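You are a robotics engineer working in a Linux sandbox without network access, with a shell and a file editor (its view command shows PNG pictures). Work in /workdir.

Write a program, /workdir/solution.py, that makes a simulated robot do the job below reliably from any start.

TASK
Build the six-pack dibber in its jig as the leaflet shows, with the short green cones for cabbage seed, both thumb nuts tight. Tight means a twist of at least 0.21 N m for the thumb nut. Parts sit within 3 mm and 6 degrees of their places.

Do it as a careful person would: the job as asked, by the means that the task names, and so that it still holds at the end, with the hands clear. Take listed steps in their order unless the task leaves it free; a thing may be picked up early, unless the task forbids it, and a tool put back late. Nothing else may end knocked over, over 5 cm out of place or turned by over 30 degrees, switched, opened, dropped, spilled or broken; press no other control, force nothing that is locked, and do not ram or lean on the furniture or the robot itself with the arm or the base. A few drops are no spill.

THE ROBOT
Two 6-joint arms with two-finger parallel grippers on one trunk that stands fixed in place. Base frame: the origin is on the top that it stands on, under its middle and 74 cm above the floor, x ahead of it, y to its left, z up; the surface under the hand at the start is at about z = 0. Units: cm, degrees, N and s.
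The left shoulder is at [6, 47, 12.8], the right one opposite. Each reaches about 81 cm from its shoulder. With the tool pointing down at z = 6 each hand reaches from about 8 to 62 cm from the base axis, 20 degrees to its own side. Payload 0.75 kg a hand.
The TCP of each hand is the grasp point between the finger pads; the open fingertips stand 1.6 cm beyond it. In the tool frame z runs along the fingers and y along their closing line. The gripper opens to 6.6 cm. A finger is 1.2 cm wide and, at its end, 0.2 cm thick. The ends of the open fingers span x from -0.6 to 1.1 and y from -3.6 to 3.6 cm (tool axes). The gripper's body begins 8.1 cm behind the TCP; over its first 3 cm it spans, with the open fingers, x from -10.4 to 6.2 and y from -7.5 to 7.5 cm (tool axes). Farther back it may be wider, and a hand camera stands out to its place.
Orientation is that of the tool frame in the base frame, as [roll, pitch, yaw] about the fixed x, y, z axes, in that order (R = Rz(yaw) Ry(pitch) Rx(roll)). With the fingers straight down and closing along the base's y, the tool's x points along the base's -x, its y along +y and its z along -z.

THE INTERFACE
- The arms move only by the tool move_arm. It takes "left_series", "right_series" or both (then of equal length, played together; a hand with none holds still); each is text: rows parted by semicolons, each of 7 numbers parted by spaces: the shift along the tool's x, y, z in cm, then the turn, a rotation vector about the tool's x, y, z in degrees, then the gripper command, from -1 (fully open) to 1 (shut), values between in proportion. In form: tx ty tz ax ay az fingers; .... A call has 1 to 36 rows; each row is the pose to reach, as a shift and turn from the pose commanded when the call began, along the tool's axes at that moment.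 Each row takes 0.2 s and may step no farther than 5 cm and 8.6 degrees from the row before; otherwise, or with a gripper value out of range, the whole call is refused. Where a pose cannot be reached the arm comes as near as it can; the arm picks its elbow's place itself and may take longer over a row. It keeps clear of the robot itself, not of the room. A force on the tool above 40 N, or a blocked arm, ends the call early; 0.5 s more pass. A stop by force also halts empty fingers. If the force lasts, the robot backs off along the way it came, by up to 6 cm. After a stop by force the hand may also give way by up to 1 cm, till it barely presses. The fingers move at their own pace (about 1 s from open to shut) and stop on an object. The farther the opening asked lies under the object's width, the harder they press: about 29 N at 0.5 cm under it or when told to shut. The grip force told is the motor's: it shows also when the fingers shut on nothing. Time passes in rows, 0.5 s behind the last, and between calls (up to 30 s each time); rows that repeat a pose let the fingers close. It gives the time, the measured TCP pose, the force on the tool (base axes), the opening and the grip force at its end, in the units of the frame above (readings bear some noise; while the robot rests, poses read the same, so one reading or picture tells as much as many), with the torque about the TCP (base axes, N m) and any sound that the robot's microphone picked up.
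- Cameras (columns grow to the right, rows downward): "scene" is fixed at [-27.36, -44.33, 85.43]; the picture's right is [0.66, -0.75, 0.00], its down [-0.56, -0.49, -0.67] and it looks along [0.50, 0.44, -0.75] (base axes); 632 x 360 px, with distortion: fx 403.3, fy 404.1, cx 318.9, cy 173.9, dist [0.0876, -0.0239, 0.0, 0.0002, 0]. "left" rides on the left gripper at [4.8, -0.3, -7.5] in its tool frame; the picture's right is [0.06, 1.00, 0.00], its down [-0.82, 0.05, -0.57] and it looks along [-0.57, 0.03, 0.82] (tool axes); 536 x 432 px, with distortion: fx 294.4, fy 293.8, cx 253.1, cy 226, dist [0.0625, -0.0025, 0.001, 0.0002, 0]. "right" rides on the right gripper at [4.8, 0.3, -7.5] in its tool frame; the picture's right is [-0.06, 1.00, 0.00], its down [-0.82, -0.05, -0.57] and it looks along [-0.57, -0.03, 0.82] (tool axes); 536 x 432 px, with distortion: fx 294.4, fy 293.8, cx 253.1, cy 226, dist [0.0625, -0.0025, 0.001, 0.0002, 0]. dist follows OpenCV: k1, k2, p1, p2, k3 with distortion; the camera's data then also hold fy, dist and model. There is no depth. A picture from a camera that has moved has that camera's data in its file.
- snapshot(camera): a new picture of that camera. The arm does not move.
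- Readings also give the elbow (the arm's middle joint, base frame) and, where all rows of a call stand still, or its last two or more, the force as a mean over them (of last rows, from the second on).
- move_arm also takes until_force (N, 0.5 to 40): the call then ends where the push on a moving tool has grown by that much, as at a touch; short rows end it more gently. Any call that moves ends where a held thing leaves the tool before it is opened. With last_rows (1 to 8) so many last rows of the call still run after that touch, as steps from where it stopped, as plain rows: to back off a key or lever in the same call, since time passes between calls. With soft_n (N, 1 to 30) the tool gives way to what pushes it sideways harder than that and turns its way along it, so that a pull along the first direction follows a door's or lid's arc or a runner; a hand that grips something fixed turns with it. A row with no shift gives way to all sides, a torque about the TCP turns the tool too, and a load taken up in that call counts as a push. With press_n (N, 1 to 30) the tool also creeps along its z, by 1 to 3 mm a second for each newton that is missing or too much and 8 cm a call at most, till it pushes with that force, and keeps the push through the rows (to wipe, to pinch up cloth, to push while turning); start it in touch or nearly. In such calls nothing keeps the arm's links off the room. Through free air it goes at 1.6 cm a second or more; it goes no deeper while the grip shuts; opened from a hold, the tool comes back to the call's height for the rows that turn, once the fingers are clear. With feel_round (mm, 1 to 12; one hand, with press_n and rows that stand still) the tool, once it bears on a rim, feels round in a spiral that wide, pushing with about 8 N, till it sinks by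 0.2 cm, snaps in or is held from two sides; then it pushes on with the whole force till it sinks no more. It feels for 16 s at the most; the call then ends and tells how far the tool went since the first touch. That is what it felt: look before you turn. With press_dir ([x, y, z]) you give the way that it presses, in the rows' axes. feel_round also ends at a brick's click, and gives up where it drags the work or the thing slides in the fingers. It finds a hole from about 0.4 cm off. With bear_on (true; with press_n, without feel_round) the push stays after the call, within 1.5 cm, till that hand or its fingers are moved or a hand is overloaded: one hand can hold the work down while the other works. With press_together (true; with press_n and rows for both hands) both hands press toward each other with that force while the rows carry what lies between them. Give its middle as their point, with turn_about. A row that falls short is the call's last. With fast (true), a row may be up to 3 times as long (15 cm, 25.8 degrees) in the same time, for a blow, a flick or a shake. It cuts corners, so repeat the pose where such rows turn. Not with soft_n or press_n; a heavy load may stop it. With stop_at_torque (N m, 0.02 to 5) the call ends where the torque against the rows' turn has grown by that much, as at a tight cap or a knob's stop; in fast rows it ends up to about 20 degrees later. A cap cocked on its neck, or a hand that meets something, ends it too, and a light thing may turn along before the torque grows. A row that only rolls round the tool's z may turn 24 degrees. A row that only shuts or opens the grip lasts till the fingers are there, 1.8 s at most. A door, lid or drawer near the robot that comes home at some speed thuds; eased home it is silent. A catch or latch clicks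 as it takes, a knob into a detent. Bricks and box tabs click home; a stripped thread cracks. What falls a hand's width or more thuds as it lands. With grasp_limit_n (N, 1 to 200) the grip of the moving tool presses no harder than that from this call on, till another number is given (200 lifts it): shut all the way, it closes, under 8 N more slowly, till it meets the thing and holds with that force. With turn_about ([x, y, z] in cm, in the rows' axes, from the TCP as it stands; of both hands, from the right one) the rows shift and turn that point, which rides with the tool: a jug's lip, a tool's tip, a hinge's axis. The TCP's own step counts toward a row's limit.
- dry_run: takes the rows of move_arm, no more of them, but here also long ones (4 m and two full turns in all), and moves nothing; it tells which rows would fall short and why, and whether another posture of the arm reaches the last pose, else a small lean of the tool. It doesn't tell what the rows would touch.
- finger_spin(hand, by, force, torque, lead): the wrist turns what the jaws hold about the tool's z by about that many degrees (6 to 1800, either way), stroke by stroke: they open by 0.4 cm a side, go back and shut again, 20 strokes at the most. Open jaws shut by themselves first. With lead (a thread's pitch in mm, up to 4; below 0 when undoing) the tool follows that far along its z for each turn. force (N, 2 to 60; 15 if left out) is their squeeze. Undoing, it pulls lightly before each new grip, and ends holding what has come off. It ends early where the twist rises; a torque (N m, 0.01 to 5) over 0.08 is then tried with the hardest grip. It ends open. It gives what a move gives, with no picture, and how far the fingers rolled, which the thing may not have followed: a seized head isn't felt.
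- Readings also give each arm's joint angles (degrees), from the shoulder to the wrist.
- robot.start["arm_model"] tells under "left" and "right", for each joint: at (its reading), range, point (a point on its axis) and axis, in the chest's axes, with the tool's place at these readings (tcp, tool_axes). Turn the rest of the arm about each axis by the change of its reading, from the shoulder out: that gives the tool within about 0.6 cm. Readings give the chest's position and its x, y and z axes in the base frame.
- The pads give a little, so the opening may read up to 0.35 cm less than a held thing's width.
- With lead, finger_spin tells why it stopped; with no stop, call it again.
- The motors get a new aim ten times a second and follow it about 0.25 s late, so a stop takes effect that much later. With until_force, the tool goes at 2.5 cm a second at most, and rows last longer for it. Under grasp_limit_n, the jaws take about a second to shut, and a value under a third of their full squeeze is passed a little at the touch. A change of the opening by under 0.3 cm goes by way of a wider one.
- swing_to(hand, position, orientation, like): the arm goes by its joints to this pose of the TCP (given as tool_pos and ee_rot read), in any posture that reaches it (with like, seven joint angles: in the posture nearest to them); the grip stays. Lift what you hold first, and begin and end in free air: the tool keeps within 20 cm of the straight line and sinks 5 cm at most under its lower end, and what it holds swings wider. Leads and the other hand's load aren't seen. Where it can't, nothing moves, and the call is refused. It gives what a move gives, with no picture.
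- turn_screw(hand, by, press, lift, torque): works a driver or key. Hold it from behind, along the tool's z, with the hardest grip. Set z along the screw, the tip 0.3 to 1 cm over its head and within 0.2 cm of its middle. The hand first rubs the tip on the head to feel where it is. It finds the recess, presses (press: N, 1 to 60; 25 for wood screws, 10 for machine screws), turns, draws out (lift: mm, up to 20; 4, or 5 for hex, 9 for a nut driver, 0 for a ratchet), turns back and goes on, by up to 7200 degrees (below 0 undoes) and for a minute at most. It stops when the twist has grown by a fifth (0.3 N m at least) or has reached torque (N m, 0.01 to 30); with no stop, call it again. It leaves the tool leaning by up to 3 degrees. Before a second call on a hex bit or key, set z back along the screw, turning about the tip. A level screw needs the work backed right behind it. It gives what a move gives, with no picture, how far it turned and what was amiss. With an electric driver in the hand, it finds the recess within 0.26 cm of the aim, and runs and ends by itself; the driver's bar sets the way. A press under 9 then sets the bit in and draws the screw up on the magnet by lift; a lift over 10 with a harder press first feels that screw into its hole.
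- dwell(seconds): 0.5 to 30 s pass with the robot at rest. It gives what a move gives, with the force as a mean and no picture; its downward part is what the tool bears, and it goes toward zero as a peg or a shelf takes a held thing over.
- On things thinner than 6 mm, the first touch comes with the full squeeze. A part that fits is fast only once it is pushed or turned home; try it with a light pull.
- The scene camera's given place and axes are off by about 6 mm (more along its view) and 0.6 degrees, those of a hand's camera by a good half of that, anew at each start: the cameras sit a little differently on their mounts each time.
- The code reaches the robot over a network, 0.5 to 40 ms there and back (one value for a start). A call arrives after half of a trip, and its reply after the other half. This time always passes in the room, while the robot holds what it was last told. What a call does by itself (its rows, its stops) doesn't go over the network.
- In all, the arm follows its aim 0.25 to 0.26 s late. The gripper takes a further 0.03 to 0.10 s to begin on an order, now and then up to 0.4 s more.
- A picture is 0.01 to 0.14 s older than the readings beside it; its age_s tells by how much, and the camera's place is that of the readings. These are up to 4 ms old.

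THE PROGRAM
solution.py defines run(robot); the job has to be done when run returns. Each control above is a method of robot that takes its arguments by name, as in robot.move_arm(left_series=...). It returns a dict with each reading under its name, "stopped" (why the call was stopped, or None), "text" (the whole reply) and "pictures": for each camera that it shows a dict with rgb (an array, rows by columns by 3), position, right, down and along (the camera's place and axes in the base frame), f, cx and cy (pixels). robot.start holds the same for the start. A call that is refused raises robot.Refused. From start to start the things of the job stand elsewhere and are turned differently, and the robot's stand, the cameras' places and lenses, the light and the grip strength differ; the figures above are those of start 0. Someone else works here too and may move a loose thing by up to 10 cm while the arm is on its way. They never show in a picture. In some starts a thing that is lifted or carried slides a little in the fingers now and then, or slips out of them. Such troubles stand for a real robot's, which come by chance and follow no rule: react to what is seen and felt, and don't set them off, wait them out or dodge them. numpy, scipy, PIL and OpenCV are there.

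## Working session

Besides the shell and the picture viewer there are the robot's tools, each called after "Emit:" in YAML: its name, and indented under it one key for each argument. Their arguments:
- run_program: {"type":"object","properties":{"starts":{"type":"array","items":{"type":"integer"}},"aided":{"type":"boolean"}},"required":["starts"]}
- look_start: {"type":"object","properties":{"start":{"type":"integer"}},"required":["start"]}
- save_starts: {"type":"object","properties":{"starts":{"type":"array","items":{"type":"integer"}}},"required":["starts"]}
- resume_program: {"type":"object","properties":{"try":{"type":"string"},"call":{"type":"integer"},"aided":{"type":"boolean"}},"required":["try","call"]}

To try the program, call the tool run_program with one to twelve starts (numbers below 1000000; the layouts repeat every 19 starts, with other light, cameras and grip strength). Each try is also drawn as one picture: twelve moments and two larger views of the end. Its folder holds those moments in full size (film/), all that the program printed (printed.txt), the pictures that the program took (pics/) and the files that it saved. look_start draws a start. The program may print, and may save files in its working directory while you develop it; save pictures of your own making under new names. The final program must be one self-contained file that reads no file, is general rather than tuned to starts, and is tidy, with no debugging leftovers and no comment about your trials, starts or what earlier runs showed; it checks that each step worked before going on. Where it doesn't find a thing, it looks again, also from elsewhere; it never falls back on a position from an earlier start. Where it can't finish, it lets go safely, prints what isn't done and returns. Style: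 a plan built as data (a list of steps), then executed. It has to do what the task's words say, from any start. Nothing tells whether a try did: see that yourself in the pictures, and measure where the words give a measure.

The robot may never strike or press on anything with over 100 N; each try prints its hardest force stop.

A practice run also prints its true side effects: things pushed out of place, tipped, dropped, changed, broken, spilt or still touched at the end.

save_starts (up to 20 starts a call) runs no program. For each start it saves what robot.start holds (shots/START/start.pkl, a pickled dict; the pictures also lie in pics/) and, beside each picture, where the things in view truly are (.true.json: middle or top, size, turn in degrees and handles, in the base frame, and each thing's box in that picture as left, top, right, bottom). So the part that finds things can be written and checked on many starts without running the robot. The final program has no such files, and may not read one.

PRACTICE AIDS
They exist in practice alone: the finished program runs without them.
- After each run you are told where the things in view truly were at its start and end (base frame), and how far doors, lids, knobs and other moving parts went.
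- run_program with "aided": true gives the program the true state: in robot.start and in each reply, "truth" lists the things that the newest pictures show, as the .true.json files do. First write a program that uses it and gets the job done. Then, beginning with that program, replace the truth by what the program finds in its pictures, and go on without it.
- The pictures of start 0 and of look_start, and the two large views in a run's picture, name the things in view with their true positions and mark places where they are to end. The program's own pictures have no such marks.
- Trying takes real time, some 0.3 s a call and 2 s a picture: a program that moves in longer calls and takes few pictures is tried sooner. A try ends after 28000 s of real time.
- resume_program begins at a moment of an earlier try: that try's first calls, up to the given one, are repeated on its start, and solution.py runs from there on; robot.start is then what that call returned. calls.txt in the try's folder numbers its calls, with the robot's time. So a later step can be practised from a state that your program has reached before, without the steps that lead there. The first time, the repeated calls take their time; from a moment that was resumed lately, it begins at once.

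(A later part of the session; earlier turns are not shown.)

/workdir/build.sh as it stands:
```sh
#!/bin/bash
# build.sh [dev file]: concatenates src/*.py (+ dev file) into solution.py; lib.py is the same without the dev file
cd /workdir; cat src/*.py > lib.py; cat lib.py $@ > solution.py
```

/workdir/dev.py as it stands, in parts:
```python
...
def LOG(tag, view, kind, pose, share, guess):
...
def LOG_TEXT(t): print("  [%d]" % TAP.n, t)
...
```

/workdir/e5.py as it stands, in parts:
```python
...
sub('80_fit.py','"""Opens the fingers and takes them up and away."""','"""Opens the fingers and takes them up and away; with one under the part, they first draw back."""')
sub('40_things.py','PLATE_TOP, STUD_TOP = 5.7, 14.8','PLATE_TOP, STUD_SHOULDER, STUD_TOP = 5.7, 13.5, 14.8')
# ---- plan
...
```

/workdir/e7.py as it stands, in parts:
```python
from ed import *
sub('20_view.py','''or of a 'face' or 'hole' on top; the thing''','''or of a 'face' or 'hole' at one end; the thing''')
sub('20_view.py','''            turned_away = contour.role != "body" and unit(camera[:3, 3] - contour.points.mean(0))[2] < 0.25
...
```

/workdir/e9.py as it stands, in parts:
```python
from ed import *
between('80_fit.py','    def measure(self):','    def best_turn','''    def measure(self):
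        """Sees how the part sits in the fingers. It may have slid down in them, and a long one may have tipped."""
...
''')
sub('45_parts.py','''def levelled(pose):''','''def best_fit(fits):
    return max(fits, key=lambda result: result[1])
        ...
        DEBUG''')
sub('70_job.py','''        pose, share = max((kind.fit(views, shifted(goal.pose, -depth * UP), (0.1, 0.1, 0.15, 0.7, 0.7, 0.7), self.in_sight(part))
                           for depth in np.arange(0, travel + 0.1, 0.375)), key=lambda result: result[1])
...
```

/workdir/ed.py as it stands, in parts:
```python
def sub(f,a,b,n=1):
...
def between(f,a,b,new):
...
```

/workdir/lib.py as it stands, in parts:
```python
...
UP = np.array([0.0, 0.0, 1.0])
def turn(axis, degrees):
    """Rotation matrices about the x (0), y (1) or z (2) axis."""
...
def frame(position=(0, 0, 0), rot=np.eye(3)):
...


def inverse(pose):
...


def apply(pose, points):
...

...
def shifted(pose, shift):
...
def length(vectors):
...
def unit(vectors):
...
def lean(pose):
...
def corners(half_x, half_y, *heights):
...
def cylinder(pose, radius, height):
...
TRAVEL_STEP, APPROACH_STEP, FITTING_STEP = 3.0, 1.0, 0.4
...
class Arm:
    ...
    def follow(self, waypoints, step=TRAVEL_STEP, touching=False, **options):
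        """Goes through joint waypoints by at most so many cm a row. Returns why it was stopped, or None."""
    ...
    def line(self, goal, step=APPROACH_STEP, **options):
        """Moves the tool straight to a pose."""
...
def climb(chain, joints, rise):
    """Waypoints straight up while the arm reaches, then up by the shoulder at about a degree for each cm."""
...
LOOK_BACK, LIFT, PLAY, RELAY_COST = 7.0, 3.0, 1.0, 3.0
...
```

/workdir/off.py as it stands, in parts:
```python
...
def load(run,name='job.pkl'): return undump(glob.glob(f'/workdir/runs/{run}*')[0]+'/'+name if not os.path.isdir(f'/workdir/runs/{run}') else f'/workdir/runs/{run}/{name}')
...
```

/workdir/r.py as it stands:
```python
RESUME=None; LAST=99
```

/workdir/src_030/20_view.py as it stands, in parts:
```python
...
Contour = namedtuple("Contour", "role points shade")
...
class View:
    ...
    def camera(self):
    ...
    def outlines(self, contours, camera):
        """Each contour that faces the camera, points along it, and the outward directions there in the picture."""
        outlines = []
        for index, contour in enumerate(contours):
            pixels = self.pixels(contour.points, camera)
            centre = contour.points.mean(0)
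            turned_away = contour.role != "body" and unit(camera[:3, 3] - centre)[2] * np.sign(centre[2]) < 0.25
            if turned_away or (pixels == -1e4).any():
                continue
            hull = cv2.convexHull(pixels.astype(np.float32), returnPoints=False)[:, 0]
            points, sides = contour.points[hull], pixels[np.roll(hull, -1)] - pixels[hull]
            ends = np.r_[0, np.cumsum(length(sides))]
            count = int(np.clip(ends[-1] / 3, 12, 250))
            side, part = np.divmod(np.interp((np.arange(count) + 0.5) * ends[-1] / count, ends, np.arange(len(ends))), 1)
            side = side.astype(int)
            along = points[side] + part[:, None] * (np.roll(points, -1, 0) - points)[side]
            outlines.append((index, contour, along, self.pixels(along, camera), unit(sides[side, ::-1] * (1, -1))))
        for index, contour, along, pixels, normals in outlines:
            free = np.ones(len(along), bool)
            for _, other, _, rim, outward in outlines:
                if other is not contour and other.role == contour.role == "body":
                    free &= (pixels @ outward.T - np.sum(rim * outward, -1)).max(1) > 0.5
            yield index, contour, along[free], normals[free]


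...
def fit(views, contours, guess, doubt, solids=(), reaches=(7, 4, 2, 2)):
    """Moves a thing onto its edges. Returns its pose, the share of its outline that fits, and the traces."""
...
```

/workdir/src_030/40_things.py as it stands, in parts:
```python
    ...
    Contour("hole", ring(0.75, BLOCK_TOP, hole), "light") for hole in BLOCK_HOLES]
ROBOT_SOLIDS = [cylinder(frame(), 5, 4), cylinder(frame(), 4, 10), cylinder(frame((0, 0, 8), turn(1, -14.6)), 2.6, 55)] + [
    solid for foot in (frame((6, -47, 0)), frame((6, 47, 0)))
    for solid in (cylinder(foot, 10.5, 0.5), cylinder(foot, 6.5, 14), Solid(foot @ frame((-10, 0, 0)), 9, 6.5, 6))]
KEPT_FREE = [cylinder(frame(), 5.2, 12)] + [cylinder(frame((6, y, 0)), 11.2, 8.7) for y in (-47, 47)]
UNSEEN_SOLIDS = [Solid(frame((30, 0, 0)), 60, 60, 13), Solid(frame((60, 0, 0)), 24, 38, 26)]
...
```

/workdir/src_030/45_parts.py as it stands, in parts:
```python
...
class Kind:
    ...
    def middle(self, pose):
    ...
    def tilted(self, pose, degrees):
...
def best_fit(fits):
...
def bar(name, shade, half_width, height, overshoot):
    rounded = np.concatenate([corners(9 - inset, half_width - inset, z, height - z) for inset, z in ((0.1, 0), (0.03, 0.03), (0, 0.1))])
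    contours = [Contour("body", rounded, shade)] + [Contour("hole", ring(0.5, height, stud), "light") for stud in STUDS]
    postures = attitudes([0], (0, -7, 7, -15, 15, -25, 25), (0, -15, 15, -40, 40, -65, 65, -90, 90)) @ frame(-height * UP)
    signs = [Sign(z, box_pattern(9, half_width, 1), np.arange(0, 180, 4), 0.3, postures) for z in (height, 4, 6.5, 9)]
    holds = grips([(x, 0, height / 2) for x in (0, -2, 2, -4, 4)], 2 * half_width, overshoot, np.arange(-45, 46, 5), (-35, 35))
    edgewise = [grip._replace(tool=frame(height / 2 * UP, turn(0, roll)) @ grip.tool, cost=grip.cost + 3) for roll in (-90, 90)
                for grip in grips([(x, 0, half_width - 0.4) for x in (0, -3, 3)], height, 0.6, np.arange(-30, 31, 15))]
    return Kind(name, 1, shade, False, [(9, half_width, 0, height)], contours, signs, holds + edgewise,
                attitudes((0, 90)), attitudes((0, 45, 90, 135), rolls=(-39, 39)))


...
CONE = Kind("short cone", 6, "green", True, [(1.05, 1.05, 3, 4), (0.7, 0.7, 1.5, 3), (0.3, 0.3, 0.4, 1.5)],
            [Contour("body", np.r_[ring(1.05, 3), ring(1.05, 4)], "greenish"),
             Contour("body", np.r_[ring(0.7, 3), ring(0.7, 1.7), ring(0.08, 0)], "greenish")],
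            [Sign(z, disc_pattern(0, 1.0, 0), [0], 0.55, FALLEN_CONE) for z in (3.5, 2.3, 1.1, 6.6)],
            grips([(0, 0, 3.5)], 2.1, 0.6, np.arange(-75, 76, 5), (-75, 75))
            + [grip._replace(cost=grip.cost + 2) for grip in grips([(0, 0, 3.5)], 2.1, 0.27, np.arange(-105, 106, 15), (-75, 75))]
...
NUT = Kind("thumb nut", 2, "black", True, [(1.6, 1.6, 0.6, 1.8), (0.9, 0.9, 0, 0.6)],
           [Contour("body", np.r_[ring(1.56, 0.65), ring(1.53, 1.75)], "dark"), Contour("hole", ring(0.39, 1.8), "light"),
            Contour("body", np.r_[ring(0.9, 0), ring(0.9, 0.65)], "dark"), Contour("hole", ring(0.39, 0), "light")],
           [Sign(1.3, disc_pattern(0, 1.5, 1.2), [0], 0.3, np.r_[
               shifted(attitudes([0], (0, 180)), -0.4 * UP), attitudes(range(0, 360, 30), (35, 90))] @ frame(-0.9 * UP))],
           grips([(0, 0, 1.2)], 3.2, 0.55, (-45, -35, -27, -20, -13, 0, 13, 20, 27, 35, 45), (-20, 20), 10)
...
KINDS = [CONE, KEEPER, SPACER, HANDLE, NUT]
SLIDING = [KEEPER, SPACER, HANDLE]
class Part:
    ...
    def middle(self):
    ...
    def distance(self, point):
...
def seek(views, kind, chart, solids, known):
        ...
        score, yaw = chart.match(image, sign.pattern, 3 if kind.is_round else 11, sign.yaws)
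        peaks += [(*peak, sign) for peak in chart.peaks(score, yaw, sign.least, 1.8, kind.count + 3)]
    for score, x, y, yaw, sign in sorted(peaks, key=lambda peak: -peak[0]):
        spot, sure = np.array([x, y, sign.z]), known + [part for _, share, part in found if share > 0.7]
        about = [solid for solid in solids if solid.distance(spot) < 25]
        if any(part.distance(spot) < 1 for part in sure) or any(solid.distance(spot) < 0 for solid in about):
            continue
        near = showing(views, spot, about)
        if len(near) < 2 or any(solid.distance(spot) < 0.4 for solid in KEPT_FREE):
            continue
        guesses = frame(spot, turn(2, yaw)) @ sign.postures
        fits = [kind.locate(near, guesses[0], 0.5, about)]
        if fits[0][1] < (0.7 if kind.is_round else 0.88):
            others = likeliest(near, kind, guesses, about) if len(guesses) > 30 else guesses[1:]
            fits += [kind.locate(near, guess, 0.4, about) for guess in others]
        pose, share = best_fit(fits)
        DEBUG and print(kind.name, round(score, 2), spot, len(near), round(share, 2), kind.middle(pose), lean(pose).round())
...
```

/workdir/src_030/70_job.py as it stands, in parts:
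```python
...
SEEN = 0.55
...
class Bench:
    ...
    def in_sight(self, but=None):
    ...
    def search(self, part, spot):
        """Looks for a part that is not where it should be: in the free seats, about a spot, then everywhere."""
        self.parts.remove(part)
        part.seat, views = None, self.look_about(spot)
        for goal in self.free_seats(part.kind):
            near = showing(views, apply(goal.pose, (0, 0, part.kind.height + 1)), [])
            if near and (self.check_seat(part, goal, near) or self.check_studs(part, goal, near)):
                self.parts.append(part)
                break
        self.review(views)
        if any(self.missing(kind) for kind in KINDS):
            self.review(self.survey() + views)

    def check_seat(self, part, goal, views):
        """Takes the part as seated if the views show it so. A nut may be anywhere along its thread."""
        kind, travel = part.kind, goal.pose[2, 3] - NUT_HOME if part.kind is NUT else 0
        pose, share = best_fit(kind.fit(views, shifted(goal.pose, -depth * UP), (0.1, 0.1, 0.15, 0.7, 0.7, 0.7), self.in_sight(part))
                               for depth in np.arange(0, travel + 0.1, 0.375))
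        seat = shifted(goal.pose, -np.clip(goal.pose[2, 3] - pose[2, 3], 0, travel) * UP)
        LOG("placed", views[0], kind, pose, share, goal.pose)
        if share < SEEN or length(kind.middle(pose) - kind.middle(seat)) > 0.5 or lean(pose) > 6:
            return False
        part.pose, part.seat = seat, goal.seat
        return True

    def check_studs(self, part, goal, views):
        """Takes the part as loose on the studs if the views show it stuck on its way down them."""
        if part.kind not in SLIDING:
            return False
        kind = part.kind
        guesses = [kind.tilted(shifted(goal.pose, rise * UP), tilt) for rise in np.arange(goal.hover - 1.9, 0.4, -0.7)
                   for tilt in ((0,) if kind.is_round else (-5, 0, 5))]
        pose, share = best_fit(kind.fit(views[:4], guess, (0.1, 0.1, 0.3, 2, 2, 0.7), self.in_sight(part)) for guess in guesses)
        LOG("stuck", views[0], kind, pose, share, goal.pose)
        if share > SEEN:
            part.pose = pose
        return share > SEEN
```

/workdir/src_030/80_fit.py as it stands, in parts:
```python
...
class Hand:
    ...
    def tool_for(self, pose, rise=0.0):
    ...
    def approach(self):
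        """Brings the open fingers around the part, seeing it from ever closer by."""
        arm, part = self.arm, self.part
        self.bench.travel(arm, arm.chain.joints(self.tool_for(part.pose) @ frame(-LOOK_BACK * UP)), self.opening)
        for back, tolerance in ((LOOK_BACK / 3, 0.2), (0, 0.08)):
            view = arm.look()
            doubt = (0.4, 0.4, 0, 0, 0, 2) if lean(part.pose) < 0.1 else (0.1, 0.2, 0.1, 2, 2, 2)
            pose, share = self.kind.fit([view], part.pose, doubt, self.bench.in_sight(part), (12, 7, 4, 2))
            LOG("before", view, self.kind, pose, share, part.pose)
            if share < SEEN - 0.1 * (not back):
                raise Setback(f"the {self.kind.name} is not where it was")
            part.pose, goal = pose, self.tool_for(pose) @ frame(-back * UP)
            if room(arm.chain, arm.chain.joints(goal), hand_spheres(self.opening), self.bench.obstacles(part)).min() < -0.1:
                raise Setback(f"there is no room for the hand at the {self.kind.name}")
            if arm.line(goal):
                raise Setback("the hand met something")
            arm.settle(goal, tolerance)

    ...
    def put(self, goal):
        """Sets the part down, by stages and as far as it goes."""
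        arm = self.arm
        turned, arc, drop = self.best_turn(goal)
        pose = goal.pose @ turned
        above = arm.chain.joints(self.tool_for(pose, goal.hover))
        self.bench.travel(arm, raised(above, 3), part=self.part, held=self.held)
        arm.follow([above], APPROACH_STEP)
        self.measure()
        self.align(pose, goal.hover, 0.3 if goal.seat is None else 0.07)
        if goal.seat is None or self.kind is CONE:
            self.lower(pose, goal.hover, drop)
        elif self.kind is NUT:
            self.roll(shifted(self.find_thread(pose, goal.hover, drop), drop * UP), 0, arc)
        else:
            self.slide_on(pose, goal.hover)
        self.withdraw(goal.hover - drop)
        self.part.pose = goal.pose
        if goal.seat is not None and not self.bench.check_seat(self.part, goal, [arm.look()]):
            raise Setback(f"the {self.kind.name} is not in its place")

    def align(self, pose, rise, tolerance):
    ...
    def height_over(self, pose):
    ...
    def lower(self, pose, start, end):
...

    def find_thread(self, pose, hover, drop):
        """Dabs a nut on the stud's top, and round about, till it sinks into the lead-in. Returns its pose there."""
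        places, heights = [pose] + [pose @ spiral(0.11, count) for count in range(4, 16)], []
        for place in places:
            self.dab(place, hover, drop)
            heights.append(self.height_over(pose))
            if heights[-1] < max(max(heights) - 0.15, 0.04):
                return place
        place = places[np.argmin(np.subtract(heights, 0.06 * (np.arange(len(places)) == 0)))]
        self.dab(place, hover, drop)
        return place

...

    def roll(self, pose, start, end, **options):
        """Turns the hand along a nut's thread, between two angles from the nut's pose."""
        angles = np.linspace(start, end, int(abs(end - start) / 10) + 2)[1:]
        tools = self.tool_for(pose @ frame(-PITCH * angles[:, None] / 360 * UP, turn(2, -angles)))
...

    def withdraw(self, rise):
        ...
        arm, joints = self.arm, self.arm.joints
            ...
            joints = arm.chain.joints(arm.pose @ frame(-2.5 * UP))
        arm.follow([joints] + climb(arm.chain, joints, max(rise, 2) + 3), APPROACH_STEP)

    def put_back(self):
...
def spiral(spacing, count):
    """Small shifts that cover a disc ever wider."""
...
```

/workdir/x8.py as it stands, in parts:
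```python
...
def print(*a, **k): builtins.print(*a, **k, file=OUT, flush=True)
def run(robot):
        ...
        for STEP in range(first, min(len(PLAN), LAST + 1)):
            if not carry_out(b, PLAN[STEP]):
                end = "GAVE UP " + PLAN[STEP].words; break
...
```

```bash
cd /workdir && cat > e10.py <<'E'
from ed import *
sub('40_things.py','''ROBOT_SOLIDS = [cylinder(frame(), 5, 4), cylinder(frame(), 4, 10), cylinder(frame((0, 0, 8), turn(1, -14.6)), 2.6, 55)] + [''',
'''POLE = frame((0, 0, 8), turn(1, -14.6))
ROBOT_SOLIDS = [cylinder(frame(), 5, 4), cylinder(frame(), 4, 10), cylinder(POLE, 2.6, 55)] + [''')
sub('40_things.py','''KEPT_FREE = [cylinder(frame(), 5.2, 12)] + [cylinder(frame((6, y, 0)), 11.2, 8.7) for y in (-47, 47)]''',
'''KEPT_FREE = [cylinder(frame(), 6.2, 5.5), cylinder(frame(), 5.2, 12), cylinder(POLE, 3.4, 55)] + [
    cylinder(frame((6, y, 0)), 11.4, 8.7) for y in (-47, 47)]''')
sub('45_parts.py','any(solid.distance(spot) < 0.4 for solid in KEPT_FREE)','any(solid.distance(spot) < 0.15 for solid in KEPT_FREE)')
sub('45_parts.py','''    rounded = np.concatenate([corners(9 - inset, half_width - inset, z, height - z) for inset, z in ((0.1, 0), (0.03, 0.03), (0, 0.1))])
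''','''    rounded = np.concatenate([corners(x - inset, half_width - inset, z, height - z)
                              for x in (9, 7.5) for inset, z in ((0.1, 0), (0.03, 0.03), (0, 0.1))] + [corners(6, half_width, 0.1, height - 0.1)])
''')
between('20_view.py','''            pixels = self.pixels(contour.points, camera)
''','''            ends = np.r_[0, np.cumsum(length(sides))]''','''            ahead = contour.points[apply(inverse(camera), contour.points)[:, 2] > 1.2]
            centre = contour.points.mean(0)
            turned_away = contour.role != "body" and unit(camera[:3, 3] - centre)[2] * np.sign(centre[2]) < 0.25
            if turned_away or len(ahead) < (0.55 if len(ahead) > 8 else 1) * len(contour.points):
                continue
            pixels = self.pixels(ahead, camera)
            hull = cv2.convexHull(pixels.astype(np.float32), returnPoints=False)[:, 0]
            points, sides = ahead[hull], pixels[np.roll(hull, -1)] - pixels[hull]
''')
sub('80_fit.py','if share < SEEN - 0.1 * (not back):','if share < SEEN - 0.1 * (not back or part.seat is not None):')
sub('80_fit.py','''            self.roll(shifted(self.find_thread(pose, goal.hover, drop), drop * UP), 0, arc)
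''','''            self.start_thread(pose, goal.hover, drop, arc)
''')
between('80_fit.py','    def find_thread(self','    def roll(self','''    def start_thread(self, pose, hover, drop, arc):
        """Dabs a nut on the stud's top, and round about, till it sinks into the lead-in and goes down as it is turned."""
        places, heights = [pose] + [pose @ spiral(0.11, count) for count in range(4, 16)], []
        for count, place in enumerate(places):
            self.dab(place, hover, drop)
            heights.append(self.height_over(pose))
            sunk = max(max(heights) - 0.15, 0.02)
            if heights[-1] < sunk + 0.02 and self.screw_on(shifted(place, drop * UP), arc, sunk - drop):
                return
        place = places[np.argmin(np.subtract(heights, 0.06 * (np.arange(len(places)) == 0)))]
        self.dab(place, hover, drop)
        self.roll(shifted(place, drop * UP), 0, arc)

    def dab(self, pose, hover, drop):
        if self.height_over(pose) < hover - 0.3:
            self.arm.line(self.tool_for(pose, hover))
            self.align(pose, hover, 0.07)
        self.lower(pose, hover, drop)

    def screw_on(self, pose, arc, height):
        """Turns the pressed nut, and back again unless that takes it below a height over the pose."""
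        self.roll(pose, 0, arc)
        if self.height_over(pose) < height:
            return True
        LOG_TEXT("not threaded %.2f" % self.height_over(pose))
        self.roll(pose, arc, 0)
        return False

''')
sub('80_fit.py','''        arm.follow([joints] + climb(arm.chain, joints, max(rise, 2) + 3), APPROACH_STEP)
''','''        if arm.follow([joints] + climb(arm.chain, joints, max(rise, 2) + 3), APPROACH_STEP):
            arm.line(arm.pose @ frame(-LOOK_BACK * UP))
''')
between('70_job.py','''        if share < SEEN or length(kind.middle(pose) - kind.middle(seat)) > 0.5''','''        part.pose, part.seat = seat''','''        if share < SEEN or length(kind.middle(pose) - kind.middle(seat)) > (0.37 if kind is NUT else 0.5) or lean(pose) > 6:
            return False
''')
between('70_job.py','''        """Takes the part as loose on the studs''','''        LOG("stuck"''','''        """Takes the part as loose on the studs if the views show it stuck on its way down them, or perched on top."""
        kind = part.kind
        rises = np.arange(goal.hover - 1.9, 0.4, -0.7) if kind in SLIDING else [0.15]
        guesses = [kind.tilted(shifted(goal.pose, rise * UP), tilt) for rise in rises for tilt in (0, -5, 5)[:3 - 2 * kind.is_round]]
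        doubt = (0.1, 0.1, 0.3, 2, 2, 0.7) if kind in SLIDING else (0.4, 0.4, 0.1, 4, 4, 0)
        pose, share = best_fit(kind.fit(views[:4], guess, doubt, self.in_sight(part)) for guess in guesses)
''')
sub('70_job.py','if near and (self.check_seat(part, goal, near) or self.check_studs(part, goal, near)):','if near and (self.check_seat(part, goal, near) or part.kind is not CONE and self.check_studs(part, goal, near)):')
E
python e10.py && sed -i 's/for count, place in enumerate(places):/for place in places:/' src/80_fit.py && grep -n "def height_over" -A3 src/80_fit.py
```

```text
119:    def height_over(self, pose):
120-        return (apply(self.arm.pose @ self.held, self.kind.skin) - apply(pose, self.kind.skin))[:, 2].max()
121-
122-    def lower(self, pose, start, end):
```

```bash
cd /workdir && cat > e11.py <<'E'
from ed import *
sub('20_view.py','len(ahead) < (0.55 if len(ahead) > 8 else 1) * len(contour.points):','len(ahead) < max(0.55 * len(contour.points), 4):')
sub('80_fit.py','self.roll(pose, arc, 0)\n','self.roll(pose, arc, -10)\n')
between('45_parts.py','    rounded = np.concatenate(','    contours = [Contour("body", rounded','''    rounded = np.concatenate([corners(x - inset, half_width - inset, z, height - z)
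                              for x in (9, 7.5, 6) for inset, z in ((0.1, 0), (0.03, 0.03), (0, 0.1))])
''')
E
python e11.py; cat > t76.py <<'E'
from off import *
import time
for r in sys.argv[1:]:
    b,S=load(r); out=[]
    for s in S:
        if s[0]=='held' and s[2] in (1,3):
            tag,v,k,pose,share,guess,n=s; K=KINDS[k]
            p,sh=best_fit(K.fit([v],guess,(0.2, 0.1, 0.2, 0.5, 2, 0.5),[],re) for re in ((12,7,4,2),(4,3,2)))
            d=length(apply(p,K.skin)-apply(pose,K.skin)).max()
            out.append('%d:%.2f>%.2f/%.2f'%(n,share,sh,d))
    print(r,*out)
E
python t76.py 030_start70 030_start68 030_start79 030_start74
```

```text
030_start70 213:1.00>1.00/0.00 215:0.93>0.93/0.01 218:0.93>0.93/0.00 224:0.95>0.88/0.01 226:0.97>0.88/0.00 228:0.93>0.85/0.00 230:0.94>0.84/0.00 295:0.00>0.96/0.21 297:0.00>1.00/0.32 324:1.00>1.00/0.02 326:1.00>1.00/0.03 329:1.00>1.00/0.01 333:1.00>1.00/0.03 335:0.94>0.90/0.01
030_start68 209:1.00>1.00/0.00 211:0.98>0.98/0.01 214:1.00>1.00/0.01 219:1.00>0.93/0.00 221:1.00>0.92/0.01 278:1.00>1.00/0.02 280:0.82>0.87/0.20 283:0.96>0.97/0.00 290:0.79>0.79/0.03
030_start79 206:1.00>1.00/0.02 208:1.00>1.00/0.01 211:1.00>1.00/0.02 214:1.00>0.90/0.00 216:1.00>0.90/0.01 278:0.93>0.94/0.01 280:1.00>1.00/0.02 283:0.94>0.94/0.00 287:0.84>0.79/0.01
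030_start74 236:1.00>1.00/0.02 238:0.98>0.99/0.01 242:0.91>0.91/0.06 246:0.88>0.79/0.00 248:0.98>0.86/0.00 320:1.00>1.00/0.01 322:0.98>0.99/0.01 325:1.00>1.00/0.01 330:1.00>1.00/0.01 332:0.90>0.79/0.01
```

```bash
cd /workdir && sed -i 's/            if not carry_out(b, PLAN\[STEP\]):/            if STEP in globals().get("SKIP", ()): continue\n            if not carry_out(b, PLAN[STEP]) and not (STEP in globals().get("GO_ON", ()) and print("GAVE UP", PLAN[STEP].words) is None):/' x8.py && sed -n 14,22p x8.py && echo 'RESUME=None; LAST=7; SKIP=(4,5,6); GO_ON=(3,)' > r.py && sed 's/WANT = {[^}]*}/WANT = {"short cone": 3, "keeper plate": 0, "spacer": 0, "handle": 0, "thumb nut": 3}/' x10.py > x12.py && ./build.sh dev.py r.py x8.py x12.py && python -c "import ast;ast.parse(open('solution.py').read())"
```

```text
        if "before" in globals(): first = before(b, first)
        for STEP in range(first, min(len(PLAN), LAST + 1)):
            if STEP in globals().get("SKIP", ()): continue
            if not carry_out(b, PLAN[STEP]) and not (STEP in globals().get("GO_ON", ()) and print("GAVE UP", PLAN[STEP].words) is None):
                end = "GAVE UP " + PLAN[STEP].words; break
            dump((b, STEP + 1), "b%d.pkl" % tap.n, True)
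    except Exception: end = traceback.format_exc()[-600:]
    print(end); dump((b, SHOTS), "job.pkl"); pickle.dump(TRIES, open("tries.pkl", "wb")); pickle.dump(tap.log, open("log.pkl", "wb"))
    builtins.print(end, "calls", tap.n, "cpu", round(time.process_time()), [l.split(": ", 1)[1].strip()[:50] for l in open("out.txt") if l.startswith("Setback")][:6])
```

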